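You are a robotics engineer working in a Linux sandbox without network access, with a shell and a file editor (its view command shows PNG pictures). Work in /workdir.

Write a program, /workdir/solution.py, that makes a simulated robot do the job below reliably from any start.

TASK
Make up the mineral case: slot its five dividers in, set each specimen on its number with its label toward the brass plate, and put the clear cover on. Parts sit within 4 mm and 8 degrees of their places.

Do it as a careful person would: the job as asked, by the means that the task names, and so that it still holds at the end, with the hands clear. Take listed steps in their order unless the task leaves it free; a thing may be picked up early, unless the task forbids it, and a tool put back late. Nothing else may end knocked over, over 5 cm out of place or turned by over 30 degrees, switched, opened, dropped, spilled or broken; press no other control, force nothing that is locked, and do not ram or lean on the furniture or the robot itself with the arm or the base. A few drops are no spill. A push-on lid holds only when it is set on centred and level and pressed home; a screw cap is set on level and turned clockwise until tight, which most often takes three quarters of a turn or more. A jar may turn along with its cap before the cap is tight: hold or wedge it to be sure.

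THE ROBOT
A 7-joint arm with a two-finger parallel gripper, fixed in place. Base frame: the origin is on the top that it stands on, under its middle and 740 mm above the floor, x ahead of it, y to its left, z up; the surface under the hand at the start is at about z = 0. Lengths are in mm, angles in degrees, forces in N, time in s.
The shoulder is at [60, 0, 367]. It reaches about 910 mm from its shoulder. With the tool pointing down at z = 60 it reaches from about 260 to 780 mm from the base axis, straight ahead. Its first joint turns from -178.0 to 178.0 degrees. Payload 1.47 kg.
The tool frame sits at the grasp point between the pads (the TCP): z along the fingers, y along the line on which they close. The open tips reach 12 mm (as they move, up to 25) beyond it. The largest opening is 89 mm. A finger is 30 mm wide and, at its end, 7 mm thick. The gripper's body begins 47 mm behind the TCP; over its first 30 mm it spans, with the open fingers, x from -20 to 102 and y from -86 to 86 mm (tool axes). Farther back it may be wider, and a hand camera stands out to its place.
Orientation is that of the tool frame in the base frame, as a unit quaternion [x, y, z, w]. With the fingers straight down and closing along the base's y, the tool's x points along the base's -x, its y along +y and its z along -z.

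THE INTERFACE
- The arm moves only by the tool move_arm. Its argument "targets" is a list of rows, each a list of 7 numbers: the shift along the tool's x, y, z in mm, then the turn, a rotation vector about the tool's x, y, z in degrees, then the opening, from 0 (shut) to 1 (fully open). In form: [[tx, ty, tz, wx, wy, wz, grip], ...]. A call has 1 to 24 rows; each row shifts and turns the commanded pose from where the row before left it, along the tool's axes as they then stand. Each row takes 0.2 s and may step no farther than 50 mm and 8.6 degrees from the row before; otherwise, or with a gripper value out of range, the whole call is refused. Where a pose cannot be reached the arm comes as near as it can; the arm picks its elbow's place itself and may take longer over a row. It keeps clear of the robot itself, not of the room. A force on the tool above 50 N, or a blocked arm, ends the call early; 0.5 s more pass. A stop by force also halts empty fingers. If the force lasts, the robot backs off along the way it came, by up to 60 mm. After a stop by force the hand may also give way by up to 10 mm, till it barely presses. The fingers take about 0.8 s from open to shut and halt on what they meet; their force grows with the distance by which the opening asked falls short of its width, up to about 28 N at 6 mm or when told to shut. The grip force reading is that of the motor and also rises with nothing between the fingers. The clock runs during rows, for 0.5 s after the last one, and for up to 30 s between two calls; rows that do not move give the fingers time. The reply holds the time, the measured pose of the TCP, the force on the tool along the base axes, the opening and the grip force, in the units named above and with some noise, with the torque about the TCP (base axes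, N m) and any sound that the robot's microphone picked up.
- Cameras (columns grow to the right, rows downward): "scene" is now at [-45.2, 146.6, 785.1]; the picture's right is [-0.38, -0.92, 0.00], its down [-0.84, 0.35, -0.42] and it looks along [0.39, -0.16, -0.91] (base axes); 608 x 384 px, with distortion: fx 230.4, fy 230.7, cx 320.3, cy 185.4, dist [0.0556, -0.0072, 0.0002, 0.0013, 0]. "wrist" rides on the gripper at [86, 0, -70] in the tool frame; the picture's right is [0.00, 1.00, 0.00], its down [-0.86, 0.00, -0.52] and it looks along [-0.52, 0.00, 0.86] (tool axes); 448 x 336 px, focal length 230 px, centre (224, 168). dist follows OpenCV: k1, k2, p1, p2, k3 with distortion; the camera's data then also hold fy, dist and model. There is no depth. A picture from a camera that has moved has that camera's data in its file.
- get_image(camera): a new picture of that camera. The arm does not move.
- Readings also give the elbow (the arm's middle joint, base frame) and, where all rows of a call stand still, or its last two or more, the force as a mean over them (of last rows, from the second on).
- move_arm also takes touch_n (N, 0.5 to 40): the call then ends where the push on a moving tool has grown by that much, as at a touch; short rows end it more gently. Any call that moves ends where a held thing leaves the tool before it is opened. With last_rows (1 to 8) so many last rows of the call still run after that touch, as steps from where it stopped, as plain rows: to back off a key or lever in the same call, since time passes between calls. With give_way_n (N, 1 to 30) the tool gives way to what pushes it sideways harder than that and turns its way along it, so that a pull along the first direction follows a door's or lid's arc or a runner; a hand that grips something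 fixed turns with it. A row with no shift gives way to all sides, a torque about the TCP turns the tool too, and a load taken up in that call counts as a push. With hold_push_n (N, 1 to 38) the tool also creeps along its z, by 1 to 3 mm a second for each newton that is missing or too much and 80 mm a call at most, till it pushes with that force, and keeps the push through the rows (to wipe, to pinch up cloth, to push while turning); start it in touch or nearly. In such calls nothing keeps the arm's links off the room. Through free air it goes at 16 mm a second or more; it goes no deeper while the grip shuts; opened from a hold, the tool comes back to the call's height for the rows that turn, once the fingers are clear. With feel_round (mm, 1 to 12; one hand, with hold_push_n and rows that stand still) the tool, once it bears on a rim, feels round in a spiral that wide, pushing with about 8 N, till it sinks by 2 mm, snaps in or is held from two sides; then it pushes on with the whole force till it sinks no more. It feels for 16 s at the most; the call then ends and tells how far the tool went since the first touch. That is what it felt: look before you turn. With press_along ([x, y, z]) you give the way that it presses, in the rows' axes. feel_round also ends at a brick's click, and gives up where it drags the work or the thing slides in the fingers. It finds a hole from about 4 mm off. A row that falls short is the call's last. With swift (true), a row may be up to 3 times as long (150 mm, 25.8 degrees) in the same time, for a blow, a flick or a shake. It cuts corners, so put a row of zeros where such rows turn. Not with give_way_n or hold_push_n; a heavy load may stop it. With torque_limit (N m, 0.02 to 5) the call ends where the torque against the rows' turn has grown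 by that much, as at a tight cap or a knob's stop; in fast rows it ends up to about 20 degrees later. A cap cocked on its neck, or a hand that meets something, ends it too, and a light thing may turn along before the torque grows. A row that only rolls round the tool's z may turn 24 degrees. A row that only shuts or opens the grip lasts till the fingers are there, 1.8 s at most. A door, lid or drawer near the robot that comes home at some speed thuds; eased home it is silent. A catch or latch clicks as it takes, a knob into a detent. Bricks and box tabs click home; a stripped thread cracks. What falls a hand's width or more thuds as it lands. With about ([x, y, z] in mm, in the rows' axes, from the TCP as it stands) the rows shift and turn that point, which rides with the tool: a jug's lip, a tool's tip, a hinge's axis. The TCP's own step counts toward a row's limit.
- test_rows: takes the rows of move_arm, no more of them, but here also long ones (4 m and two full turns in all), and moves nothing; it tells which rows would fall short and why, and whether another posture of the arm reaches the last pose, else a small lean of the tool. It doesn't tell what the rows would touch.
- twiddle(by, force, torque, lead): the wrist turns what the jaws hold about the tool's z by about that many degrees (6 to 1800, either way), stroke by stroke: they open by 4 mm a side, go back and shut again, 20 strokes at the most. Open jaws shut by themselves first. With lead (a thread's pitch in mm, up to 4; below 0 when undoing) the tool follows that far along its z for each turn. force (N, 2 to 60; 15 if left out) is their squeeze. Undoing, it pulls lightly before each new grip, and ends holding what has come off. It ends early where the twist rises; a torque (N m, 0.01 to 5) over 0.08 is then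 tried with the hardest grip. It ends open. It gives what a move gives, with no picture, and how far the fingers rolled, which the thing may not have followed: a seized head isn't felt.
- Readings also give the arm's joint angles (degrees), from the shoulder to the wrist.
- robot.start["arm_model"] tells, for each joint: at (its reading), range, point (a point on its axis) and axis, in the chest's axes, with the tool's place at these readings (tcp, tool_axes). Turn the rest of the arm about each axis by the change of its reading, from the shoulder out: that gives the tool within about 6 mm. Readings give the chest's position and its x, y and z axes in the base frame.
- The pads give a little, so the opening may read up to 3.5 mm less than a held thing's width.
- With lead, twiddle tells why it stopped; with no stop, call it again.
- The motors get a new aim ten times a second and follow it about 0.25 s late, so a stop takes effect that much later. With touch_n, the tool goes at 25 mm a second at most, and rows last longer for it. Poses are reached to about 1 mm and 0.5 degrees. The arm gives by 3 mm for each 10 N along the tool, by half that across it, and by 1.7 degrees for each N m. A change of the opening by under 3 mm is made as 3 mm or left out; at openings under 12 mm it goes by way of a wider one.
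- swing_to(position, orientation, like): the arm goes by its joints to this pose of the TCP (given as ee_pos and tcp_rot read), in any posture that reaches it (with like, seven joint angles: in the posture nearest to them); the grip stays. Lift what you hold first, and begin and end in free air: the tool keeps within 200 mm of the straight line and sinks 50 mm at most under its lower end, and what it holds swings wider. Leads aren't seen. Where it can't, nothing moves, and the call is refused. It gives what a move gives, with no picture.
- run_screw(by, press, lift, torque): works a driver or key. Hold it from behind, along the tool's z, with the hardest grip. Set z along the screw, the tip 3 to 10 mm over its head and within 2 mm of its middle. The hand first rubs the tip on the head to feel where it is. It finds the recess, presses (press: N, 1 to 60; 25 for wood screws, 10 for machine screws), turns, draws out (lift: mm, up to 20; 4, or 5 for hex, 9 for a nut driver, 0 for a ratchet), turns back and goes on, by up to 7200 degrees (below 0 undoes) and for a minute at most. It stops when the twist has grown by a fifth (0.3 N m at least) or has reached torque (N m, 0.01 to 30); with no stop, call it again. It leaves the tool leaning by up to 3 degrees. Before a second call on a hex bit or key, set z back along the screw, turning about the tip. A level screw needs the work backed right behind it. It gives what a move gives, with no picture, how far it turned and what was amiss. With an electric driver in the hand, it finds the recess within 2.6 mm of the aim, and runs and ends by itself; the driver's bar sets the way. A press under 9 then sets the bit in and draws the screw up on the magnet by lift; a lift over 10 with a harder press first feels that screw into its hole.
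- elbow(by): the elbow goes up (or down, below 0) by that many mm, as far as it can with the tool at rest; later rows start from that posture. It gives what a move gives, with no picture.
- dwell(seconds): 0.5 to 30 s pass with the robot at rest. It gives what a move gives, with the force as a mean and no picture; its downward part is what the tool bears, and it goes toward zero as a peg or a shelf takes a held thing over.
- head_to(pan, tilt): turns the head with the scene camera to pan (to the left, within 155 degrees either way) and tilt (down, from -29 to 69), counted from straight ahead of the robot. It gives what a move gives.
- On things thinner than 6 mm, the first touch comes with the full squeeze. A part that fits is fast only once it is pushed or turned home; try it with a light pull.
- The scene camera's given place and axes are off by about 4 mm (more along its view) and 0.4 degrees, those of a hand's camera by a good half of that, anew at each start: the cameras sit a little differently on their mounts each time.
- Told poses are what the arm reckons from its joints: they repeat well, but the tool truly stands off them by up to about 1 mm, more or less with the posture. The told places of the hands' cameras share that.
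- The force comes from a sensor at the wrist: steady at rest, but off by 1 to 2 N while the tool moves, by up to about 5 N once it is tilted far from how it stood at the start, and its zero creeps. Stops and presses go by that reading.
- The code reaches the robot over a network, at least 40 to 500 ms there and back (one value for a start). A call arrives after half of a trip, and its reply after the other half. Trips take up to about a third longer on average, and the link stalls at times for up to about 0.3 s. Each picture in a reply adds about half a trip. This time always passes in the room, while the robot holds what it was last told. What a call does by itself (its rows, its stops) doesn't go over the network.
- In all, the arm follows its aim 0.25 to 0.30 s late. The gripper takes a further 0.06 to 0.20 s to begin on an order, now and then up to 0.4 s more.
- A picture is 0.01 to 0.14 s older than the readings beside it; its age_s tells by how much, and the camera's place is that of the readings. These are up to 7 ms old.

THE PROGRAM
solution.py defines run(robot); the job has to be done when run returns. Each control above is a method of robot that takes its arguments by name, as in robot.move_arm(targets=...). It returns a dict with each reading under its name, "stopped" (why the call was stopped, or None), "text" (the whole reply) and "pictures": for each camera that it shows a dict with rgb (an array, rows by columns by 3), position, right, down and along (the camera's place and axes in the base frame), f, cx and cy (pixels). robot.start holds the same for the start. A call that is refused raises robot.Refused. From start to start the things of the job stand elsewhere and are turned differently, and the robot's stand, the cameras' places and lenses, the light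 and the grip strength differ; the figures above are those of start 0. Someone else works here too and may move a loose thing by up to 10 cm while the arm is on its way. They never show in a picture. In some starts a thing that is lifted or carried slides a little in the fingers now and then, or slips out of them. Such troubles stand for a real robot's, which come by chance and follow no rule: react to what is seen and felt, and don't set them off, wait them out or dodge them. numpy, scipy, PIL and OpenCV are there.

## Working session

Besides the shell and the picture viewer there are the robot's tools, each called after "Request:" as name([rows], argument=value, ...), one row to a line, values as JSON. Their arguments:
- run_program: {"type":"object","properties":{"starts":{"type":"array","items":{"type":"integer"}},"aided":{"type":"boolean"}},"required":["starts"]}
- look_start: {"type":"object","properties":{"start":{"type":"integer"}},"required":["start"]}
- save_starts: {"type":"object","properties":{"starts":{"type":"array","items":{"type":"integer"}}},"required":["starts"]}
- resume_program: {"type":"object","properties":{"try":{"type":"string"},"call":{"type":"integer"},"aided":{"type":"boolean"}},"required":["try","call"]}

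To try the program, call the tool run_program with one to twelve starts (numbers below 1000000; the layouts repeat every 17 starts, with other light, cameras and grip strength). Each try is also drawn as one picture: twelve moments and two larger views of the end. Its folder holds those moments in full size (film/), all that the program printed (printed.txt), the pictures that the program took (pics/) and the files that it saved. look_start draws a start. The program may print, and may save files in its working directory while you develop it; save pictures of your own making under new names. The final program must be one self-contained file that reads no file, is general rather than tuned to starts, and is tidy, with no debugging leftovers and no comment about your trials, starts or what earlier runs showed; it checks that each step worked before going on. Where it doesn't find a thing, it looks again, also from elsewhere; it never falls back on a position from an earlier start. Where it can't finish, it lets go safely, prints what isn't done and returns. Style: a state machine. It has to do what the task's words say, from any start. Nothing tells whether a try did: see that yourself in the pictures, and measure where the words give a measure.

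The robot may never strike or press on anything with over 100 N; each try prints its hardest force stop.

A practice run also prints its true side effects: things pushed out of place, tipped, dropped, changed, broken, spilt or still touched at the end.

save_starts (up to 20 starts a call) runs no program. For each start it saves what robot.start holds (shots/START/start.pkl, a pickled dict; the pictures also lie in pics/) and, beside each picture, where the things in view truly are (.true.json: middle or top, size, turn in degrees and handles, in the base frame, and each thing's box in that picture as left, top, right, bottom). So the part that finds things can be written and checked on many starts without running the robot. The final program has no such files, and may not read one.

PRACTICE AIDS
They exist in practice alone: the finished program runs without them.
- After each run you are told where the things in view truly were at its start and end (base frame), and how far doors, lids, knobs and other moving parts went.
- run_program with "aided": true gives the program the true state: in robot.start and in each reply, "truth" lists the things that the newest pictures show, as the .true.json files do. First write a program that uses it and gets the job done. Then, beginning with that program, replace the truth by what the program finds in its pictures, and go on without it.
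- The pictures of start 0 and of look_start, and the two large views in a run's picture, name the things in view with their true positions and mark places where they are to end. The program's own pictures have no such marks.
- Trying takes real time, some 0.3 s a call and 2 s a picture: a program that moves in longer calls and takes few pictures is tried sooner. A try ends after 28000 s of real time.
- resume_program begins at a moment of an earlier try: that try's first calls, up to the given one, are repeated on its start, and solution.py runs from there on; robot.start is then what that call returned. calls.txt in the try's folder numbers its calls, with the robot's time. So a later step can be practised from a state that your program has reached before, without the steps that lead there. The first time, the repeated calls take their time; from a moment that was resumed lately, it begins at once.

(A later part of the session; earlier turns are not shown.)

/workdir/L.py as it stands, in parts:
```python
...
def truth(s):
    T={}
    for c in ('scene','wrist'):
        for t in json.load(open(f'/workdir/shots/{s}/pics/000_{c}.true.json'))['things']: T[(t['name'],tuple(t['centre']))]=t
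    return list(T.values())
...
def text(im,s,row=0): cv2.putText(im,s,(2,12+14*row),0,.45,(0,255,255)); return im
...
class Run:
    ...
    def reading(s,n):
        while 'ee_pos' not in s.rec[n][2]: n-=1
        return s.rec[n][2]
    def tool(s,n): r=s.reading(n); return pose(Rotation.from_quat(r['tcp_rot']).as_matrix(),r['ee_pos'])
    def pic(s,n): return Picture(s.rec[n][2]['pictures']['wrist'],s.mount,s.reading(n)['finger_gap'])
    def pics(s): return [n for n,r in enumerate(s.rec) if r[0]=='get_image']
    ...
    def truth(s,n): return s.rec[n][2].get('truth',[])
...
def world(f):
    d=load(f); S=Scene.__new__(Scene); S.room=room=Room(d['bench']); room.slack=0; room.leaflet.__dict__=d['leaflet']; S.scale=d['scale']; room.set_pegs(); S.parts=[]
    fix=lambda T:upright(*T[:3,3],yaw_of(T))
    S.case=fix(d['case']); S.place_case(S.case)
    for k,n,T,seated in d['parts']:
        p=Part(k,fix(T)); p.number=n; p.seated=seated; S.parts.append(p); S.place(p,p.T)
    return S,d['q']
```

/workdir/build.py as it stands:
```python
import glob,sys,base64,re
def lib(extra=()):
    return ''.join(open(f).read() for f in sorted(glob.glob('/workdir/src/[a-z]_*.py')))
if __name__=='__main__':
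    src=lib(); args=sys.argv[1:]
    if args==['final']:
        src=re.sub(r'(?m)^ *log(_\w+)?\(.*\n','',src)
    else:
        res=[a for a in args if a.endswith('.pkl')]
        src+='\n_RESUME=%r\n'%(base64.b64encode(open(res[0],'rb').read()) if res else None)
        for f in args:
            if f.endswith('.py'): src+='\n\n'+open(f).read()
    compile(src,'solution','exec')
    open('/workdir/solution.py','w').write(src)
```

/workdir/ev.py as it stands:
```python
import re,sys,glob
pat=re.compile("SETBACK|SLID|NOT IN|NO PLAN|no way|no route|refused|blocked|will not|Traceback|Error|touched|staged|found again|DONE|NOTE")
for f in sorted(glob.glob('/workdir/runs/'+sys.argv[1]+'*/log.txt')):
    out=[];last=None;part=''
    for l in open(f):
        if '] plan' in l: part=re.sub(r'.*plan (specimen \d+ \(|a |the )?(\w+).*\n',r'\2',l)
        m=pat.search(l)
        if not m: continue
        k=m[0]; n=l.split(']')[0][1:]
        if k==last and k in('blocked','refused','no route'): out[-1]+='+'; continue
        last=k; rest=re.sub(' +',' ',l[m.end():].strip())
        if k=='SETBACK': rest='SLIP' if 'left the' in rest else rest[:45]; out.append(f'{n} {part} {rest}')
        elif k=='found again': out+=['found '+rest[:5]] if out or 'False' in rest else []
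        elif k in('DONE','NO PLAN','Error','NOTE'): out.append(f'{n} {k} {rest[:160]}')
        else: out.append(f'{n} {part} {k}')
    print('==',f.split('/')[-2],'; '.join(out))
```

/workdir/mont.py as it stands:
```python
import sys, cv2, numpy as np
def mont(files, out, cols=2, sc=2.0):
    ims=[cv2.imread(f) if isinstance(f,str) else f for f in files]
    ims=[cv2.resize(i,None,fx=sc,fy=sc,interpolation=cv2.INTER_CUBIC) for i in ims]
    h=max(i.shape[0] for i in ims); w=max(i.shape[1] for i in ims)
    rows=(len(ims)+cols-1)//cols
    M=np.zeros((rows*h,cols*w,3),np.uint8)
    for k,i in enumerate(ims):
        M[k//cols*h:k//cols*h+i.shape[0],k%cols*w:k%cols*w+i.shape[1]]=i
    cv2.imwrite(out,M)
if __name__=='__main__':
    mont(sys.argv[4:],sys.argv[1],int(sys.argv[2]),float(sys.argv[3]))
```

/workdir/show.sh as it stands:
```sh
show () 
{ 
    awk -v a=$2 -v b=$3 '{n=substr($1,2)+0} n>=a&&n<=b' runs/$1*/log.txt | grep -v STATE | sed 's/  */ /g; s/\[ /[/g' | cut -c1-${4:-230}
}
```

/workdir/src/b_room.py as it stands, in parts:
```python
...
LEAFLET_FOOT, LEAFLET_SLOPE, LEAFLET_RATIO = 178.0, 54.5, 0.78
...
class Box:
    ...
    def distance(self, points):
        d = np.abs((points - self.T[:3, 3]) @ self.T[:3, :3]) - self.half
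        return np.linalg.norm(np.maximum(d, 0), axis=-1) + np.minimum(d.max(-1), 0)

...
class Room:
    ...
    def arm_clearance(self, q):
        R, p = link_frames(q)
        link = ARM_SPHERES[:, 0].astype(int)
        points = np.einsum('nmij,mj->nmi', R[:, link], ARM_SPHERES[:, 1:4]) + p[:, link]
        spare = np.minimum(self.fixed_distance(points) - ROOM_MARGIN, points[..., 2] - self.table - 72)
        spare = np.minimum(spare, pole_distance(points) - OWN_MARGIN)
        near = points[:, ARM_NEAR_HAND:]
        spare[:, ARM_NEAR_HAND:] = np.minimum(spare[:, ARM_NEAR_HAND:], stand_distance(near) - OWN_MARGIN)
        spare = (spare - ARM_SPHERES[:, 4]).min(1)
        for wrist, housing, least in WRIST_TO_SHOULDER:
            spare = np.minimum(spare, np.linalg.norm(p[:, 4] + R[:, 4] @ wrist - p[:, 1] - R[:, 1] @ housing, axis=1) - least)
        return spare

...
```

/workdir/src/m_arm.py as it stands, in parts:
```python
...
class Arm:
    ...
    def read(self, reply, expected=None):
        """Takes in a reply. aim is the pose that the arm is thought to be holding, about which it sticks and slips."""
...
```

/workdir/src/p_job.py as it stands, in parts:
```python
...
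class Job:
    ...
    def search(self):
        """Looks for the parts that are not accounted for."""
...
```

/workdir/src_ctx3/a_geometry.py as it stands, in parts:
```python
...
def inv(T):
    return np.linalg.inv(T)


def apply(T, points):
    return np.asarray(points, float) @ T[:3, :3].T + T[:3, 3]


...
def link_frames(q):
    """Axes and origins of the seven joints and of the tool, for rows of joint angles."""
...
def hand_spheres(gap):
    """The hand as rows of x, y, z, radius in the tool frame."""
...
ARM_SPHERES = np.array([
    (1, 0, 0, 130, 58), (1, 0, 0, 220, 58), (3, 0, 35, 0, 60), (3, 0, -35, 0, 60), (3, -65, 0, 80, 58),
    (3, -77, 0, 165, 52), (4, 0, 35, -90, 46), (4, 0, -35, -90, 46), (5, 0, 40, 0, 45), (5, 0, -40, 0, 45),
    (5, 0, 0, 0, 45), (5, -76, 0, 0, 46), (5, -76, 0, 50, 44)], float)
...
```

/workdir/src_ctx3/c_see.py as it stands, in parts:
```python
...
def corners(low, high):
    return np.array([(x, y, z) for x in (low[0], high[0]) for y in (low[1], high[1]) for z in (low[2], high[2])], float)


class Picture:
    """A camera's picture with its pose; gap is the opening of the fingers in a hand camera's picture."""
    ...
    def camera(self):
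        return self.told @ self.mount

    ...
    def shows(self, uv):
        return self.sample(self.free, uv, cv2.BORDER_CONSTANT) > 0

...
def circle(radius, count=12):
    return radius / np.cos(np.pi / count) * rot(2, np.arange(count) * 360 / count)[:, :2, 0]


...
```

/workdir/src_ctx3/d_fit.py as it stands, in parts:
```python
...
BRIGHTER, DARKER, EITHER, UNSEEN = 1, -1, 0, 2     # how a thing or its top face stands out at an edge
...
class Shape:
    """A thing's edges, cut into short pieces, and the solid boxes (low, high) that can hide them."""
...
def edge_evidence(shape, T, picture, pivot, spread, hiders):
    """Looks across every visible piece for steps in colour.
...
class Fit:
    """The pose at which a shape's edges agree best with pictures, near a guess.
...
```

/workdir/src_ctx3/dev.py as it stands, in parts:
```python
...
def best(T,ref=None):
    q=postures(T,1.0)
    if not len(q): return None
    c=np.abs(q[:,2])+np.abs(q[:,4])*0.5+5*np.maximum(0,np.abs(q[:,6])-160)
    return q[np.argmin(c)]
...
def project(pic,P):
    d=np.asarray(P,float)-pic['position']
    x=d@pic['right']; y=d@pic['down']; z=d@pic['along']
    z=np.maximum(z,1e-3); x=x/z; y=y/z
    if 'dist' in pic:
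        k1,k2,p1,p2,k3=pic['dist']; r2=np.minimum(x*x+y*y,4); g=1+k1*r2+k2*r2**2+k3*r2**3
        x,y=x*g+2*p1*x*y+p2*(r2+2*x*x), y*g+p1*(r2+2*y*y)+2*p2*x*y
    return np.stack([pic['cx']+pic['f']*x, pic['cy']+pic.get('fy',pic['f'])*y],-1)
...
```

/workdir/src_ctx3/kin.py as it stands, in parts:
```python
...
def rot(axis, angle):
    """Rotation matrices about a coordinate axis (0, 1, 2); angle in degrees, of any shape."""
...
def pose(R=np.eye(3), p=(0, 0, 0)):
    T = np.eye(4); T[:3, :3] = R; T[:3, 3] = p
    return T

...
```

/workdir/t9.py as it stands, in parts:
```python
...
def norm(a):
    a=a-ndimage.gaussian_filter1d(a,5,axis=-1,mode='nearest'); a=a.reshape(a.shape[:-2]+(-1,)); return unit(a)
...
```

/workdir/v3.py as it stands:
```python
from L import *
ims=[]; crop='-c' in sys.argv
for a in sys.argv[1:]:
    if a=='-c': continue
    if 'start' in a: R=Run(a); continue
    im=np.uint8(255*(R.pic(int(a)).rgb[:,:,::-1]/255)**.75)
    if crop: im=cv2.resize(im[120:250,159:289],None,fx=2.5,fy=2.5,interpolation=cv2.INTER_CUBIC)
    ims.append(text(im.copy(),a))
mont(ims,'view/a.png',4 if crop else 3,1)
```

View /workdir/view/a.png

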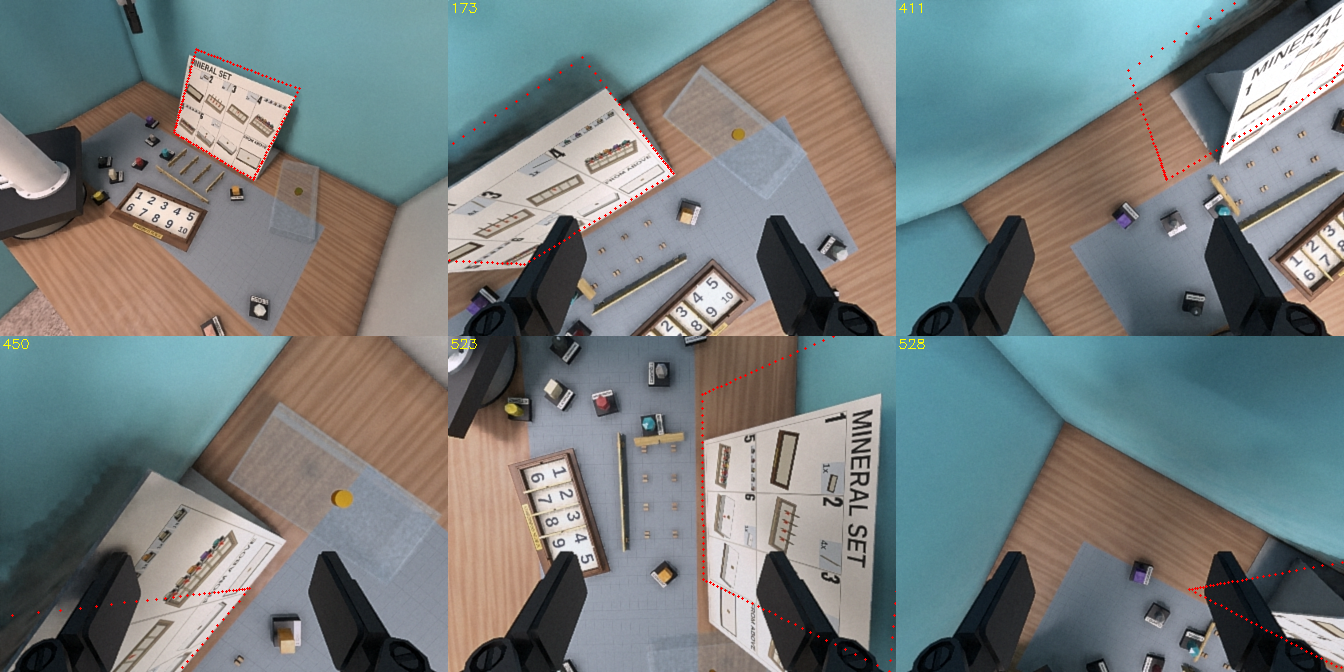

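```bash
cd /workdir && cat > t31.py <<'EOF'
from L import *
R=Run('028_start124'); S,q=world(R.d+'/state0138.pkl'); room=S.room
c=apply(room.leaflet.T,corners(-room.leaflet.half,room.leaflet.half))[[1,3,7,5]]
ims=[]
for n in R.pics():
    if n<173 or n>411: continue
    P=R.pic(n)
    pts=c[[0,3]]
    if (P.shows(P.project(pts))&((pts-P.eye)@P.camera[:3,2]>30)).any():
        im=np.uint8(P.rgb[:,:,::-1]).copy()
        for i in range(4):
            l=np.linspace(c[i],c[(i+1)%4],30); l=l[(l-P.eye)@P.camera[:3,2]>30]
            for u in P.project(l): cv2.circle(im,np.int32(u),2,(0,0,255),-1)
        ims.append(text(cv2.resize(im,None,fx=.4,fy=.4,interpolation=cv2.INTER_AREA),str(n)))
print(len(ims)); mont(ims[:40],'view/a.png',8,1)
prev=None
for n in range(140,420):
    name,kw,o=R.rec[n]
    if name=='swing_to':
        a=np.array(R.reading(n-1)['joint angles']); b=np.array(o['joint angles'])
        Q=np.linspace(a,b,41); Rr,p=link_frames(Q); sp=hand_spheres(88.5)
        pts=np.einsum('nij,mj->nmi',Rr[:,7],sp[:,:3])+p[:,7,None]; d=(room.leaflet.distance(pts)-sp[:,3]).min()
        dq=np.abs(b-kw['like']).max()
        if d<45 or dq>3 or np.linalg.norm(o['wrist_force'])>3: print(n,round(d),round(dq),o['wrist_force'],a.round(),b.round())
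EOF
python3 t31.py
```

```text
34
148 159 4 [0.3, -0.2, 0.1] [ 47. -21.   1. 132.  -1.  60.   8.] [ 14.   1.  -7. 109.  -0.  53.   8.]
155 171 4 [0.1, -0.1, 0.4] [-45.  25.  -8.  78. -22.  77.  93.] [  5.   4.   1. 105.   2.  86. -24.]
159 240 3 [0.5, 0.3, -0.2] [  61.  -16.   -0.  132.   28.   92. -138.] [ 42.  -3.   7. 120.   8.  38. -15.]
189 79 10 [-0.7, -0.1, 0.4] [ 64.  16.  -8. 112. -10.  55. 102.] [ 20.  -2. -14. 131. -10.  64. 132.]
194 31 1 [0.4, 0.2, -0.1] [  66.  -22.    0.  155.   26.   61. -130.] [  23.   11.   -5.  121.   35.   50. -105.]
196 31 1 [0.3, 0.2, 0.0] [  23.   11.   -5.  121.   35.   50. -105.] [ -26.   11.   -8.  120.   30.   59. -122.]
203 29 1 [-0.1, -0.3, 0.6] [-42.  20.  -4. 107. -31.  50.  89.] [ -2.  34.  -4.  89. -26.  45.  72.]
205 29 1 [-0.8, -0.4, 0.2] [ -2.  34.  -4.  89. -26.  45.  72.] [-38.  55.  -8.  56. -11.  50.  44.]
216 372 7 [0.1, -0.2, 0.1] [ -69.   13.    4.  142.   20.   47. -159.] [ -62.   -1.    6.  160.   15.   27. -141.]
227 626 5 [0.3, 0.4, 0.4] [-96. -26.  -4. 151.  -8.  66. -17.] [-153.  -24.   -9.  147.  -14.   69.  -34.]
234 228 15 [0.1, -0.1, 0.3] [ -39.    4.   -1.  156.   39.   37. -150.] [ -30.   -2.    6.  162.   15.   27. -139.]
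238 227 4 [0.8, -0.3, 0.4] [-61.  21.  10. 130.  19.   5. -30.] [ -30.    4.    3.  142.   16.   56. -159.]
263 216 4 [0.3, -0.2, 0.0] [ -46.   11.    5.  147.   35.   39. -147.] [ -35.    5.    9.  152.    9.   30. -150.]
282 35 1 [0.5, -0.1, 0.0] [-44.  27.  25. 110.  34.  32. -79.] [-12.   2.  42. 146.  50.  23. -94.]
291 212 8 [0.0, -0.4, 0.2] [ -44.   10.    5.  148.   36.   39. -147.] [ -34.    5.    9.  152.    8.   30. -149.]
296 54 6 [-0.5, -0.5, 0.3] [  -0.   24.    1.  116.   25.   66. -148.] [  80.    3.   -4.  153.   40.   57. -156.]
309 693 4 [1.2, -0.3, -0.3] [-121.   28.  -16.  119.  -12.   51.  105.] [-145.   18.  -32.  133.  -17.   65.  151.]
310 669 5 [1.0, -0.1, -0.4] [-145.   18.  -32.  133.  -17.   65.  151.] [-146.   17.  -34.  137.  -18.   62.  152.]
312 669 3 [0.8, 0.0, -0.1] [-146.   17.  -34.  137.  -18.   62.  152.] [-115.   26.  -24.  122.   -9.   56.   95.]
315 28 0 [0.7, -0.1, -0.4] [-61.  42.   6.  93.   3.  46. -14.] [-33.  50.  20.  79.  10.  40. -69.]
317 28 0 [0.5, -0.1, 0.1] [-33.  50.  20.  79.  10.  40. -69.] [-37.  35.  24. 104.  15.  30. -71.]
318 32 1 [0.6, -0.2, -0.3] [-37.  35.  24. 104.  15.  30. -71.] [-27.  16.  35. 134.  24.  13. -58.]
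319 21 3 [0.8, -0.6, 0.0] [-27.  16.  35. 134.  24.  13. -58.] [ 16.  11.  17. 145.   8.  -0. -16.]
320 29 3 [0.6, -0.2, -0.2] [ 16.  11.  17. 145.   8.  -0. -16.] [ 22.  16.  11. 140.   5.  -1. -13.]
322 29 2 [0.6, 0.1, -0.2] [ 22.  16.  11. 140.   5.  -1. -13.] [ 18.  14.  15. 143.   6.  -1. -14.]
323 18 5 [0.2, 0.1, 0.1] [ 18.  14.  15. 143.   6.  -1. -14.] [-28.   3.   4. 152.   5.   8. -10.]
324 203 4 [-0.2, -0.4, 0.2] [-28.   3.   4. 152.   5.   8. -10.] [-80.  -8.  -2. 160.   1.  18.  -3.]
346 212 6 [0.1, 0.0, 0.2] [ -45.   11.    4.  146.   35.   40. -147.] [ -34.    6.    7.  150.    8.   30. -149.]
348 212 3 [0.7, 0.2, 0.1] [ -34.    6.    7.  150.    8.   30. -149.] [ -45.   16.    3.  139.   33.   42. -145.]
354 225 19 [0.1, 0.0, 0.3] [ -34.    6.   -6.  154.   39.   38. -150.] [ -25.   -1.   -0.  160.   15.   27. -139.]
365 42 0 [-0.2, 0.0, 0.4] [  -8.   19.    6.  126.   23.   58. -148.] [  29.   31.   19.  114.   32.   58. -135.]
376 216 4 [-0.2, -0.3, 1.0] [-33.  17. -58. 144.   5.  67. 161.] [ 78. -40. -30. 177. -26.  53.  13.]
399 185 8 [-0.6, 0.0, 0.2] [ -2.  28.   1.  70. -10. 106. 159.] [ 32.  -6.   9. 109.   1.  91. 108.]
405 682 4 [1.1, 0.4, -0.2] [-92. -22.   0. 136. -20.  88. 117.] [-148.  -17.   -2.  132.  -30.   93.  136.]
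406 707 3 [1.0, 0.3, -0.1] [-148.  -17.   -2.  132.  -30.   93.  136.] [-150.  -28.    2.  142.  -28.   94.  136.]
```

View /workdir/view/a.png

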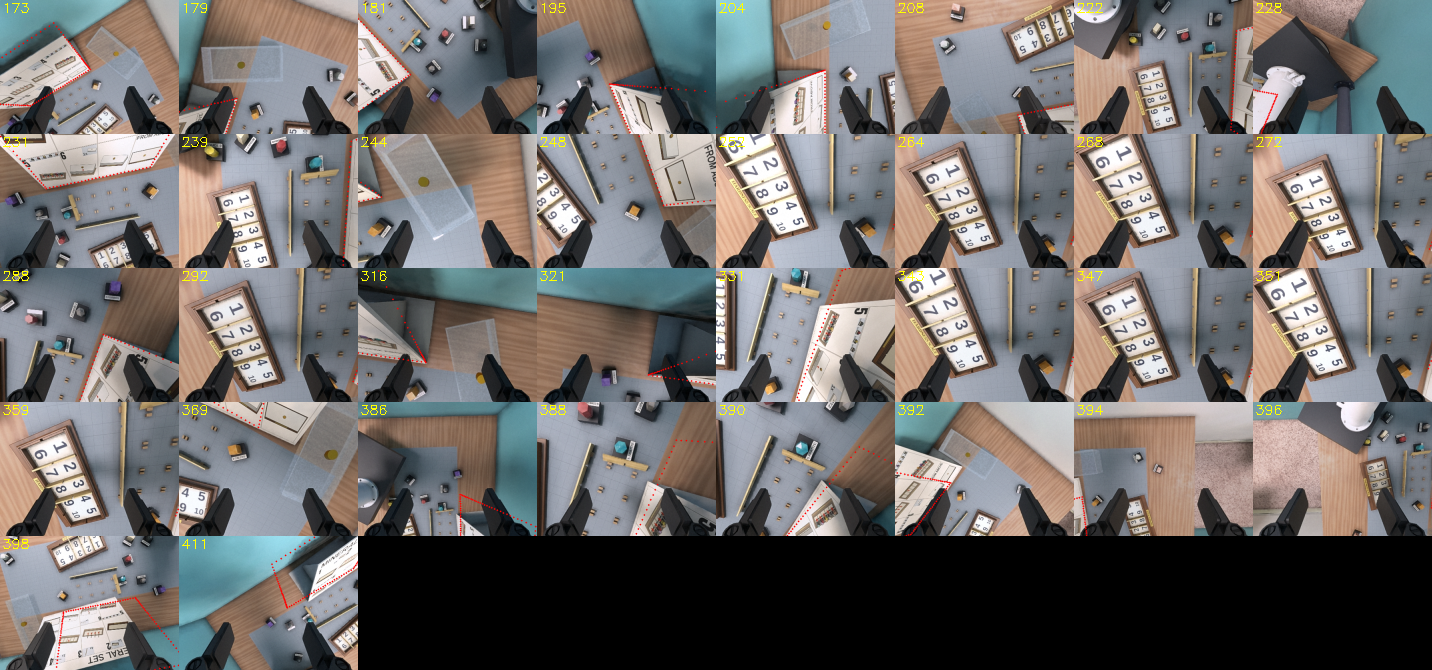

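```bash
cd /workdir && cat > t32.py <<'EOF'
from L import *
R=Run('028_start124'); S,q=world(R.d+'/state0138.pkl'); room=S.room
for n in (319,320,322,323):
    a=np.array(R.reading(n-1)['joint angles']); b=np.array(R.rec[n][2]['joint angles'])
    Q=np.linspace(a,b,41); Rr,p=link_frames(Q); sp=hand_spheres(88.5)
    pts=np.einsum('nij,mj->nmi',Rr[:,7],sp[:,:3])+p[:,7,None]; d=(room.leaflet.distance(pts)-sp[:,3]); i,j=np.unravel_index(d.argmin(),d.shape)
    link=ARM_SPHERES[:,0].astype(int); ap=np.einsum('nmij,mj->nmi',Rr[:,link],ARM_SPHERES[:,1:4])+p[:,link]; e=room.leaflet.distance(ap)-ARM_SPHERES[:,4]; k,l=np.unravel_index(e.argmin(),e.shape)
    print(n,'hand',d.min().round(),i,sp[j],apply(inv(room.bench),pts[i,j]),'arm',e.min().round(),k,ARM_SPHERES[l],apply(inv(room.bench),ap[k,l]), np.round(R.rec[n][1]['like']))
# fit slope & ratio
foot=room.leaflet.T@pose(p=(0,-room.leaflet.half[1],100))@pose(rot(0,-LEAFLET_SLOPE))
pics=[R.pic(n) for n in R.pics() if n<=321]
res=[]
for w in (372,376,380,384):
  for slope in np.arange(50,76,2.):
    for ratio in np.arange(.6,.8,.02):
        rise=ratio*w*rot(0,slope)[:,1]; l,r=np.array([(-w/2,0,0),(w/2,0,0)]); nrm=rot(0,slope)[:,2]
        sh=Shape([(a,b,nrm,nrm,UNSEEN,BRIGHTER) for a,b in ((l+rise,l),(r,r+rise),(r+rise,l+rise))],(),30,contrast=.12)
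        tot=cnt=0
        for P in pics[::3]:
            idx,J,pl,st=edge_evidence(sh,foot,P,foot,np.zeros(6),())
            tot+=(st*np.exp(-.5*(pl/1.5)**2)).max(1).sum() if len(idx) else 0; cnt+=len(idx)
        res.append((tot/cnt,w,slope,ratio,cnt))
print(np.array(sorted(res)[::-1][:8]))
EOF
time python3 t32.py
```

```text
319 hand 21.0 28 [13.   49.25 10.16  2.  ] [-152.27  279.49  171.46] arm 168.0 26 [  5. -76.   0.  50.  44.] [-179.65  178.33  355.4 ] [ 16.  11.  17. 145.  11.  -0. -19.]
320 hand 29.0 40 [ 8.   51.25 -6.84  7.  ] [-223.34  285.86  172.  ] arm 161.0 40 [  5. -76.   0.  50.  44.] [-261.52  191.83  340.75] [ 22.  16.  12. 140.   8.  -1. -15.]
322 hand 29.0 0 [ 8.   51.25 -6.84  7.  ] [-223.34  285.86  172.  ] arm 161.0 0 [  5. -76.   0.  50.  44.] [-261.52  191.83  340.75] [ 19.  14.  14. 143.   8.  -1. -16.]
323 hand 18.0 2 [13.   49.25 10.16  2.  ] [-194.11  276.82  162.81] arm 169.0 3 [  5. -76.   0.  50.  44.] [-224.39  172.76  345.67] [-33.   3.   9. 152.   4.   8.  -9.]
[[  0.38 384.    60.     0.74  41.  ]
 [  0.38 384.    60.     0.66  41.  ]
 [  0.38 384.    60.     0.76  45.  ]
 [  0.37 384.    60.     0.78  45.  ]
 [  0.37 384.    60.     0.7   45.  ]
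 [  0.37 384.    60.     0.8   42.  ]
 [  0.37 384.    60.     0.72  42.  ]
 [  0.37 384.    60.     0.68  44.  ]]
real	0m7.160s
user	0m6.378s
sys	0m0.253s
```

```bash
cd /workdir && cat > t33.py <<'EOF'
from L import *
ims=[]
for d in sorted(glob.glob('runs/028_*'))+sorted(glob.glob('runs/027_*')):
    R=Run(d[5:]); S,q=world(sorted(glob.glob(R.d+'/state*'))[0]); room=S.room
    foot=room.leaflet.T@pose(p=(0,-room.leaflet.half[1],100))@pose(rot(0,-LEAFLET_SLOPE))
    pics=[R.pic(n) for n in R.pics() if n<=300]
    mid=apply(foot,[(-190,120,180),(190,120,180),(0,140,220),(-190,60,90),(190,60,90)])
    pics=[P for P in pics if (P.shows(P.project(mid))&((mid-P.eye)@P.camera[:3,2]>30)).any()][:14]+[Picture(R.rec[0][2]['pictures']['scene'])]
    res=[]
    for w in (376,384,392,400,408,416):
      for slope in (55,60,65):
        ratio=.66
        rise=ratio*w*rot(0,slope)[:,1]; l,r=np.array([(-w/2,0,0),(w/2,0,0)]); nrm=rot(0,slope)[:,2]
        sh=Shape([(a,b,nrm,nrm,UNSEEN,BRIGHTER) for a,b in ((l+rise,l),(l,r),(r,r+rise))],(),20,contrast=.12)
        f=Fit(sh,foot,pics,(4,5,0,2,0,1)); res.append((f.quality,w,slope,f))
    qq,w,slope,f=max(res,key=lambda r:r[0]); out=[]
    for ratio in np.arange(.6,.85,.005):
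        rise=ratio*w*rot(0,slope)[:,1]; l,r=np.array([(-w/2,0,0),(w/2,0,0)]); nrm=rot(0,slope)[:,2]
        sh=Shape([(r+rise,l+rise,nrm,nrm,UNSEEN,BRIGHTER)],(),20,contrast=.2); tot=cnt=0
        for P in pics:
            idx,J,pl,st=edge_evidence(sh,f.T,P,f.T,np.zeros(6),())
            tot+=(st*np.exp(-.5*(pl/1.5)**2)).max(1).sum() if len(idx) else 0; cnt+=len(idx)
        out.append((tot/max(cnt,1),ratio,cnt))
    rel=inv(room.bench)@f.T
    print(d[5:],len(pics),'q %.2f'%qq,'w',w,round(room.leaflet.half[0]*2-6),'slope %.1f'%(slope+f.move[3]),rel[:3,3],'was',(inv(room.bench)@foot)[:2,3],'ratio',np.array(max(out)))
EOF
time python3 t33.py
```

```text
028_start119 5 q 0.48 w 408 404 slope 61.1 [-30.85 167.53   0.  ] was [-29.23 168.21] ratio [ 0.42  0.71 20.  ]
028_start120 4 q 0.61 w 408 396 slope 59.6 [-16.46 175.09   0.  ] was [-20.21 175.14] ratio [ 0.66  0.73 20.  ]
028_start121 9 q 0.55 w 392 404 slope 60.9 [ 92.94 179.36   0.  ] was [ 95.81 180.01] ratio [ 0.74  0.73 20.  ]
028_start122 5 q 0.36 w 392 396 slope 60.7 [ 14.27 196.61   0.  ] was [ 13.61 185.33] ratio [ 0.18  0.75 20.  ]
028_start123 4 q 0.43 w 408 412 slope 61.0 [  4.02 168.76   0.  ] was [ -0.77 168.66] ratio [ 0.57  0.72 20.  ]
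028_start124 15 q 0.57 w 392 380 slope 60.4 [  0.82 184.29   0.  ] was [  0.26 185.4 ] ratio [ 0.49  0.72 30.  ]
028_start125 8 q 0.39 w 376 404 slope 61.7 [ 17.33 181.49   0.  ] was [ -0.72 181.35] ratio [0.   0.85 0.  ]
028_start126 8 q 0.56 w 392 380 slope 61.6 [ 28.44 176.33   0.  ] was [ 30.64 176.23] ratio [ 0.24  0.72 20.  ]
028_start131 15 q 0.30 w 416 412 slope 60.4 [ 13.3  163.74   0.  ] was [ 16.66 164.33] ratio [ 0.33  0.73 27.  ]
028_start132 7 q 0.42 w 384 380 slope 62.5 [ 45.39 166.31  -0.  ] was [ 49.79 166.63] ratio [ 0.3   0.73 19.  ]
028_start133 8 q 0.46 w 408 404 slope 60.6 [ -8.37 172.3    0.  ] was [-10.91 173.24] ratio [ 0.34  0.73 20.  ]
028_start135 6 q 0.65 w 400 404 slope 62.1 [  0.72 185.09   0.  ] was [ -5.22 185.67] ratio [ 0.7   0.74 20.  ]
027_start113 6 q 0.56 w 408 396 slope 61.3 [-13.54 165.25   0.  ] was [-15.12 166.3 ] ratio [ 0.48  0.72 20.  ]
027_start127 7 q 0.59 w 408 412 slope 61.1 [ 29.01 180.64   0.  ] was [ 24.34 181.2 ] ratio [ 0.57  0.74 23.  ]
027_start128 4 q 0.49 w 392 388 slope 61.7 [ 22.69 184.95   0.  ] was [ 25.73 184.91] ratio [0.06 0.62 2.  ]
027_start129 4 q 0.55 w 400 396 slope 62.0 [-43.53 177.06  -0.  ] was [-46.35 177.17] ratio [ 0.37  0.72 20.  ]
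real	0m24.632s
user	0m33.552s
sys	0m1.157s
```

```bash
cd /workdir && . ./show.sh; python3 ev.py 028_start131 | fold -w 220 | head -8; show 028_start131 60 110 200 | grep -v "specimen"; show 028_start131 225 262 200; python3 v3.py 028_start131 64 67 69 75 77 250
```

```text
== 028_start131 70 short SLIP; found False; 249 short blocked; 251 short SLID; 255 short blocked++++++++++++++; 341 short will not; 350 short staged; 366 short blocked+++++++++++++++; 459 short will not; 468 short staged
; 484 short blocked+++++++++++++++; 577 short will not; 586 short staged; 602 short blocked+++++++++++++++; 692 short will not; 702 short staged; 717 short blocked+++++++++++++++; 810 short will not; 819 short staged; 83
5 short blocked+++++++++++++++; 928 short will not; 937 short staged; 953 short blocked+++++++++++++++; 1046 short will not; 1055 short staged; 1067 short SLID; 1071 short blocked+++++++++++++++; 1163 short will not
[62] between 0.63 24 [-0.2 -0.1 0. -0. 0. 0.1] err [0.9 0.2 1.2 0.3 0. 0. ]
[63] closed 2.60 3.00 [-0.4 0.3 -0.6] [0.2 -0.4 -0.2]
[64] on table 0.65 10 [-0.3 0.4 0. -0. 0. -0.1] turned 0.65 [0.3 -0.5 0. 0. -0. -0.2] err [0.9 0.7 1.2 0.1 0. 0. ] or [0.9 0.8 1.2 0. 0. 0. ]
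[66] hold 0.64 10 [-0.2 0.1 -0.1 -0.1 -0.1 -0.1] slid 0.66 10 [0.2 0.1 -1.2 -0.1 -2.9 -0.1] gap 2.60 err [1. 0.2 0.6 0.1 0.4 0. ] then [1.1 0. 0.6 0. 0.3 0. ] or [0.5 0.2 -0.6 -0. 2.5 0. ]
[68] hold 0.64 10 [0.5 0.1 0.2 0. 0. -0.2] slid 0.69 10 [0.8 0.1 0.5 -0. -4.1 -0.2] gap 2.60 err [2.1 1. 0.1 0.1 0.1 0. ] then [1.6 0.8 0.2 -0.1 0.1 0. ] or [1. 0.7 0.6 -0.1 4.2 0. ]
[68] case 0.78 448 [-0.2 1.1 0.1 0. 0. 0. ] far 0.78 [-0.2 1.1 0.1 0. 0. 0. ] err [1.7 1. 0.8 0.2]
[70] down (0, 0) [0.4 -0.6 17.9] [-0.2 -0.3 -0.3] 0.00
[70] SETBACK it has left the fingers [209.6 197.9 56.4]
[73] overview 330 [209.5 197.8 0.2] ['short']
[75] overview 330 [357.9 112.7 0.2] ['short']
[77] overview 470 [278.7 624.1 12.2] ['short']
[79] overview 470 [474.8 -157.9 12.2] ['short']
[82] overview 470 [-46.2 644.9 12.2] ['short']
[85] overview 470 [80.2 -226.2 12.2] ['short']
[88] overview 470 [2.2 247.9 12.2] ['short']
[91] overview 470 [544.5 757.3 12.2] ['short']
[93] overview 470 [287.9 383.4 12.2] ['short']
[95] overview 470 [69. 195.6 12.2] ['short']
[97] overview 470 [145.1 -97.4 12.2] ['short']
[99] overview 470 [610.9 543.7 12.2] ['short']
[102] overview 470 [592. 37.7 12.2] ['short']
[104] overview 470 [-72.4 198.5 12.2] ['short']
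[106] overview 330 [278.7 624.1 12.2] ['short']
[108] overview 330 [534.4 -150.6 12.2] ['short']
[226] overview 250 [142.6 -77.5 12.2] ['short']
[228] overview 250 [584.2 762.1 12.2] ['short']
[232] found again False a short divider [386.5 283. 0.2] [0.5 -0. 1.2 -0.3 0. 0. ]
[232] plan a short divider ((0, 0), 180, 0, 8) 3.69 True
[237] standoff 0.67 31 [1. 0.6 0.1 -0. -0. -0. ] err [1.1 0.9 1.2 0.2 0. 0. ]
[240] between 0.66 24 [-0.3 -0.2 0.1 -0. 0. -0. ] err [0.8 0.7 1.2 0.2 0. 0. ]
[241] closed 2.60 3.00 [-0.5 0.2 -0.7] [0. 0. -0.3]
[242] on table 0.68 10 [-0.2 0.2 0. -0. 0. -0.2] turned 0.68 [0.2 -0.3 0. 0. 0. -0.2] err [0.9 1.1 1.2 0. 0. 1. ] or [0.9 1.1 1.2 -0.1 0. 1. ]
[244] hold 0.66 10 [-0.1 0.3 -0.1 0. -0.1 -0.2] slid 0.67 10 [0.3 0.2 -1.1 -0. 0.2 -0.2] gap 2.60 err [0.7 1.2 1. 0. 0.1 0. ] then [0.8 0.9 0.9 -0.2 0.1 0. ] or [0.5 0.9 -0.2 -0.2 0.3 0. ]
[246] hold 0.57 10 [-0. 0.2 -0. -0.1 -0. -0.1] slid 0.61 12 [-0.2 0.2 -2.7 -0.2 -1.7 -0.1] gap 2.60 err [1.1 1.7 3.4 -0.9 0.3 0. ] then [1.1 1.5 3.3 -1. 0.3 0. ] or [1.1 1.5 0.7 -1. 1.6 0. ]
[246] case 0.77 448 [-0.2 0. 0.3 0. 0. 0. ] far 0.77 [-0.2 0. 0.3 0. 0. 0. ] err [1.7 1.2 1. 0.2]
[248] down (0, 0) [0.6 -0.1 20.5] [0. 0.1 0.8] 2.60
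[249] blocked err [0.7 1.3 3.6 -0.6 0.3 1. ]
[251] hold 0.50 10 [-0. 0.1 -0. -0. -0. -0.1] slid 0.59 12 [-0.3 0.1 -2.8 0.1 -1.3 -0.2] gap 2.60 err [1.3 0.9 3.5 -0.4 0.3 1. ] then [1.3 0.8 3.4 -0.6 0.3 1. ] or [1.4 0.8 0.6 -0.6 1.6 1. ]
[251] SLID [-0.3 0.1 -2.8 0.1 -1.3 -0.2] [1.4 0.8 0.6 -0.6 1.6 1. ]
[251] case 0.75 435 [0.3 -0.1 0.1 0. 0. 0. ] far 0.75 [0.3 -0.1 0.1 0. 0. 0. ] err [1.6 0.9 0.8 0.2]
[254] down (1.2, 0) [-0.9 0.9 17.3] [-0.3 -0.4 2. ] 2.60
[255] blocked err [1. 1.7 0.4 -1.1 0.3 1. ]
[257] hold 0.54 12 [0.2 0.3 0.1 -0. -0. -0. ] slid 0.54 12 [0.1 0.3 0.2 0. -2.1 -0. ] gap 2.60 err [0.6 1.9 0.3 -1. 0.3 1. ] then [0.4 1.6 0.4 -1. 0.2 1. ] or [0.2 1.5 0.5 -1. 1.8 1. ]
[257] case 0.75 434 [-0.3 -0.3 0. 0. 0. 0. ] far 0.75 [-0.3 -0.3 0. 0. 0. 0. ] err [1.3 1.2 0.7 0.2]
[260] down (-1.2, 0) [1.3 -0.2 17.4] [-0.4 0.1 1.2] 2.60
[261] blocked err [1. 1.2 0.6 -0.6 0.1 1. ]Traceback (most recent call last):
  File "/workdir/v3.py", line 6, in <module>
    im=np.uint8(255*(R.pic(int(a)).rgb[:,:,::-1]/255)**.75)
                     ~~~~~^^^^^^^^
  File "/workdir/L.py", line 37, in pic
    def pic(s,n): return Picture(s.rec[n][2]['pictures']['wrist'],s.mount,s.reading(n)['finger_gap'])
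                                 ~~~~~~~~~~~~~~~~~~~~~~~^^^^^^^^^
KeyError: 'wrist'
```

View /workdir/runs/028_start131/film.png

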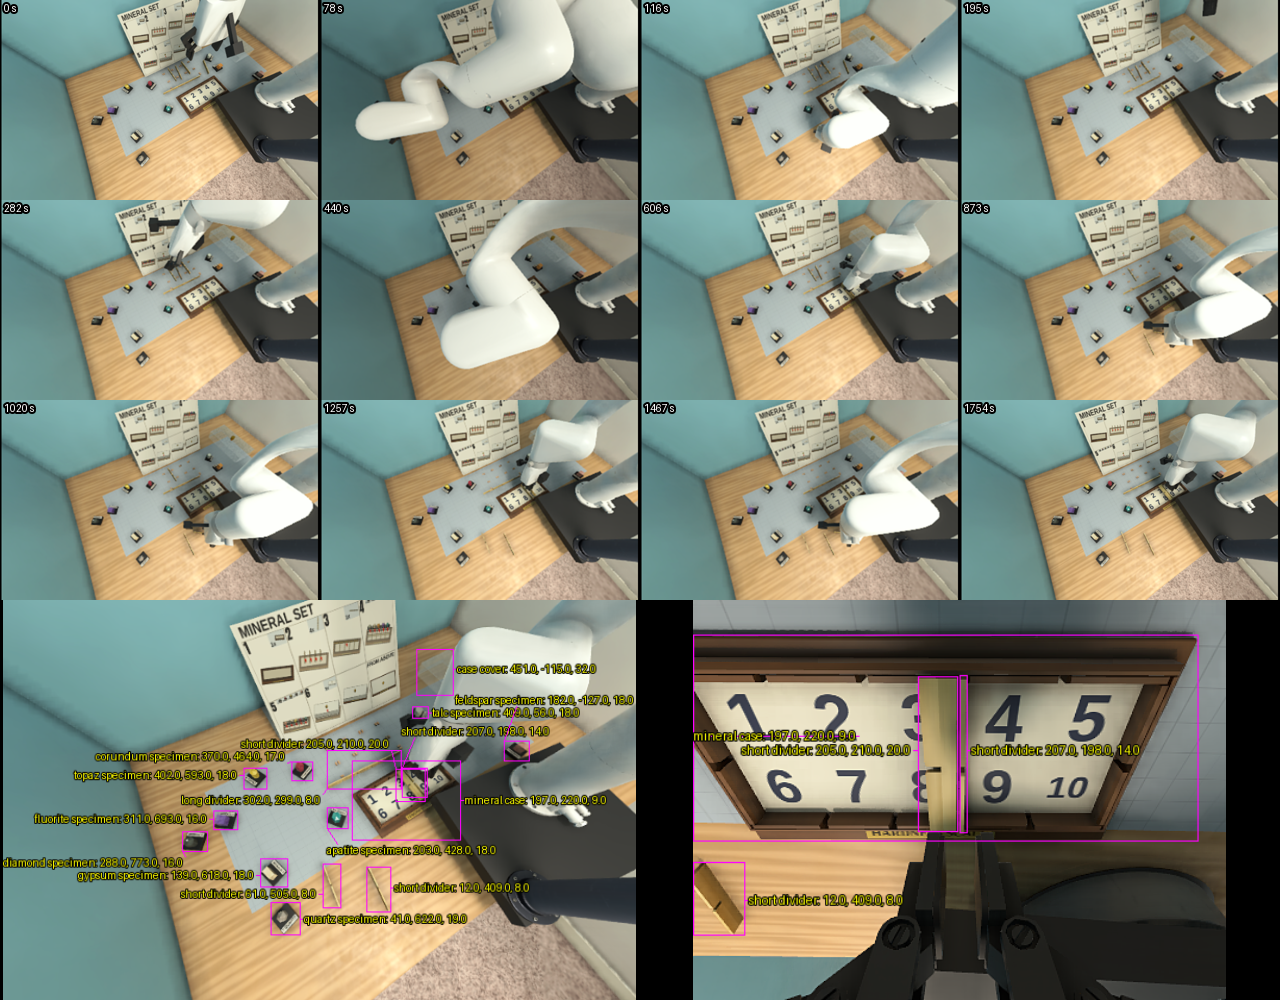

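```bash
cd /workdir && cp -r src src_ctx4 && cat > t34.py <<'EOF'
from L import *
import os
for d in sorted(glob.glob('runs/0[12]*_start*')):
    if not os.path.exists(d+'/trace.txt'): continue
    tr=open(d+'/trace.txt').read()
    ns=[int(m) for m in re.findall(r'(?m)^(\d+) .*left the tool',tr)]
    if not glob.glob(d+'/rec0*'): continue
    print(d[5:],len(tr.split('\n')),end=': ')
    if not ns: print(); continue
    R=Run(d[5:]); print()
    for n in ns:
        name,kw,o=R.rec[n]; st=re.findall(r'(?m)^\[(\d+)\] STATE (\w+) (.*)',R.log); s=[x for x in st if int(x[0])<n][-1]
        key=re.search(r'\((\w+)\)',s[2]); key=key.group(1) if key else s[2].split()[1]
        p=np.array(o['ee_pos']); p0=np.array(R.reading(n-1)['ee_pos']); best=None
        for m in [m for m in R.pics() if m>n][:3]:
            c=[t for t in R.truth(m) if key in t['name']]
            if c: best=min(c,key=lambda t:np.linalg.norm(t['centre'][:2]-p[:2])); break
        print('    ',n,name,s[1],key,'from',p0.round(),'stop',p.round(),'landed rel',None if best is None else (best['centre'][:2]-p[:2]).round(),best and (best['centre'][2],best['tilt']))
R=Run('028_start124'); print([t for t in R.truth(127) if 'short' in t['name']][-2:]); print(cv2.__version__, hasattr(cv2,'createLineSegmentDetector'))
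EOF
python3 t34.py
```

```text
019_start102 923: 
     478 swing_to carry fluorite from [ 87. 294. 100.] stop [ 87. 324. 119.] landed rel [1. 5.] (17.0, 0)
     701 swing_to carry corundum from [394. 408. 100.] stop [429. 248. 105.] landed rel [ 8. 83.] (18.0, 0)
     723 swing_to carry corundum from [437. 339. 106.] stop [367.  47. 123.] landed rel [49.  6.] (18.0, 0)
     791 move_arm take gypsum from [253. 393.  42.] stop [253. 392.  86.] landed rel [4. 4.] (18.0, 0)
019_start106 555: 
024_start103 392: 
024_start107 543: 
     314 move_arm take calcite from [ 576. -187.   39.] stop [ 576. -187.   81.] landed rel [-4.  5.] (16.0, 0)
024_start108 398: 
025_start104 407: 
025_start105 390: 
025_start109 459: 
025_start110 517: 
025_start111 678: 
025_start112 218: 
025_start114 406: 
025_start115 440: 
     150 move_arm take long from [ 396. -100.   26.] stop [ 396. -101.   74.] landed rel [0. 1.] (2.0, 0)
     211 swing_to carry gypsum from [302. 339.  93.] stop [332. -62.  94.] landed rel [25. 30.] (15.0, 9)
     228 move_arm take gypsum from [355. -26.  40.] stop [355. -27.  98.] landed rel [ -4. -11.] (12.0, 0)
025_start116 394: 
025_start117 403: 
     271 move_arm take feldspar from [226. -61.  41.] stop [227. -62.  99.] landed rel [16. -8.] (11.0, 0)
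025_start118 460: 
027_start113 413: 
     372 swing_to carry cover from [459. -12. 127.] stop [404.   5. 150.] landed rel None None
027_start127 459: 
027_start128 402: 
027_start129 452: 
     319 swing_to carry quartz from [514. 364.  92.] stop [480. 251.  96.] landed rel [13. 43.] (13.0, 0)
028_start119 424: 
028_start120 387: 
028_start121 435: 
028_start122 389: 
028_start123 396: 
028_start124 904: 
     122 move_arm take short from [432.  32.  31.] stop [431.  33.  75.] landed rel [-6. 16.] (6.0, 135)
028_start125 398: 
028_start126 440: 
     282 move_arm set_down calcite from [  13. -318.   83.] stop [  13. -317.   36.] landed rel [-3.  1.] (13.0, 0)
     364 move_arm take feldspar from [ 178. -107.   44.] stop [ 178. -106.   97.] landed rel [-2. -9.] (14.0, 0)
028_start131 1167: 
     70 move_arm set_down short from [209. 198.  91.] stop [210. 198.  56.] landed rel [-4. -1.] (14.0, 0)
028_start132 386: 
028_start133 391: 
028_start135 425: 
     293 move_arm take calcite from [ 139. -160.   26.] stop [ 173. -156.   54.] landed rel [-35.  -2.] (9.0, 0)
[{'name': 'short divider', 'centre': [308.0, -145.0, 14.0], 'size': [99.0, 3.0, 18.0], 'yaw': 45.0, 'tilt': 0, 'foot_top_z': [5.0, 23.0]}, {'name': 'short divider', 'centre': [343.0, -179.0, 14.0], 'size': [99.0, 3.0, 18.0], 'yaw': 45.0, 'tilt': 0, 'foot_top_z': [5.0, 23.0]}]
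4.12.0 True
```

```bash
cd /workdir && cat > t35.py <<'EOF'
from L import *
def crop(P,pt,mm,px=360):
    c=P.project(np.array([pt],float))[0]; size=mm*230/np.linalg.norm(P.eye-pt); k=px/size
    A=np.array([[k,0,px/2-k*c[0]],[0,k,px/2-k*c[1]]]); return cv2.warpAffine(np.uint8(255*(P.rgb[:,:,::-1]/255)**.85),A,(px,px),flags=cv2.INTER_CUBIC)
R=Run('028_start124'); print([t for t in R.truth(388) if t['tilt']>5]); ims=[]
pt=np.array([425,49,6.])
for n in sorted([n for n in R.pics() if 125<n<580 and R.pic(n).shows(R.pic(n).project(pt+np.array([[0,0,0],[40,25,0],[-40,-25,0]]))).all()],key=lambda n:np.linalg.norm(R.pic(n).eye-pt))[:4]): ims.append(text(crop(R.pic(n),pt,130),str(n)))
ims.append(crop(R.pic(119),np.array([380,-40,8.]),110))
R=Run('028_start123'); print([t for t in R.truth(364) if t['tilt']>5]); t=[t for t in R.truth(364) if t['tilt']>5][0]
for n in (364,366,370): ims.append(crop(R.pic(n),np.array(t['centre']),130))
mont(ims,'view/a.png',4,1)
EOF
python3 t35.py
```

```text
  File "/workdir/t35.py", line 7
    for n in sorted([n for n in R.pics() if 125<n<580 and R.pic(n).shows(R.pic(n).project(pt+np.array([[0,0,0],[40,25,0],[-40,-25,0]]))).all()],key=lambda n:np.linalg.norm(R.pic(n).eye-pt))[:4]): ims.append(text(crop(R.pic(n),pt,130),str(n)))
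                                                                                                                                                                                                 ^
SyntaxError: unmatched ')'
```

View /workdir/view/a.png

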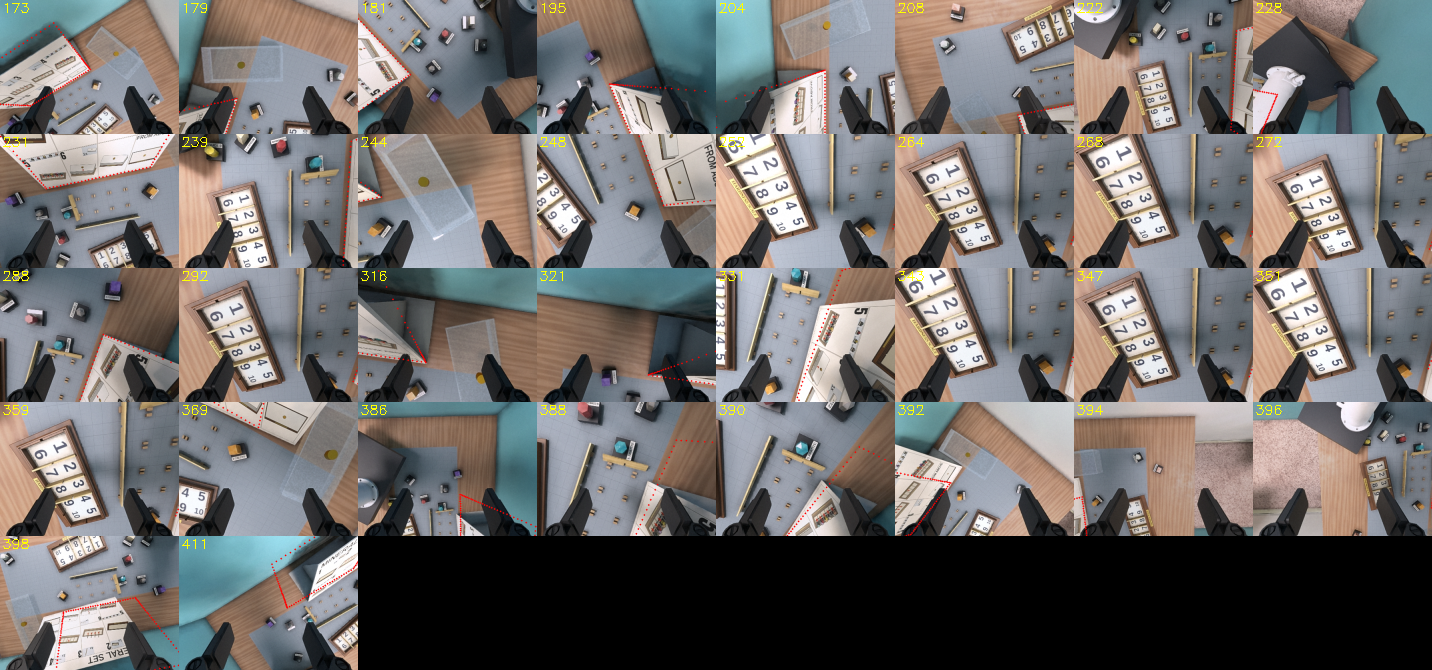

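```bash
cd /workdir && cat >> L.py <<'EOF'
def crop(P,pt,mm,px=360):
    pt=np.array(pt,float); c=P.project(pt[None])[0]; size=mm*230/np.linalg.norm(P.eye-pt); k=px/size
    A=np.array([[k,0,px/2-k*c[0]],[0,k,px/2-k*c[1]]]); return cv2.warpAffine(np.uint8(255*(P.rgb[:,:,::-1]/255)**.85),A,(px,px),flags=cv2.INTER_CUBIC)
EOF
cat > t35.py <<'EOF'
from L import *
R=Run('028_start124'); print([t for t in R.truth(388) if t['tilt']>5]); ims=[]
pt=np.array([425,49,6.]); ok=[]
for n in R.pics():
    if 125<n<580:
        P=R.pic(n)
        if P.shows(P.project(pt+np.array([[0,0,0],[40,25,0],[-40,-25,0]]))).all(): ok.append((np.linalg.norm(P.eye-pt),n))
for _,n in sorted(ok)[:4]: ims.append(text(crop(R.pic(n),pt,130),str(n)))
ims.append(crop(R.pic(119),np.array([380,-40,8.]),110))
R=Run('028_start123'); print([t for t in R.truth(364) if t['tilt']>5]); t=[t for t in R.truth(364) if t['tilt']>5][0]
for n in (364,366,370): ims.append(crop(R.pic(n),np.array(t['centre']),130))
mont(ims,'view/a.png',4,1)
EOF
python3 t35.py
```

```text
[{'name': 'short divider', 'centre': [425.0, 49.0, 6.0], 'size': [99.0, 3.0, 18.0], 'yaw': 37.0, 'tilt': 135, 'foot_top_z': [-1.0, 14.0]}]
[{'name': 'apatite specimen', 'centre': [175.0, -178.0, 23.0], 'size': [42.0, 42.0, 37.0], 'yaw': -4.0, 'tilt': 24, 'foot_top_z': [-3.0, 48.0]}]
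```

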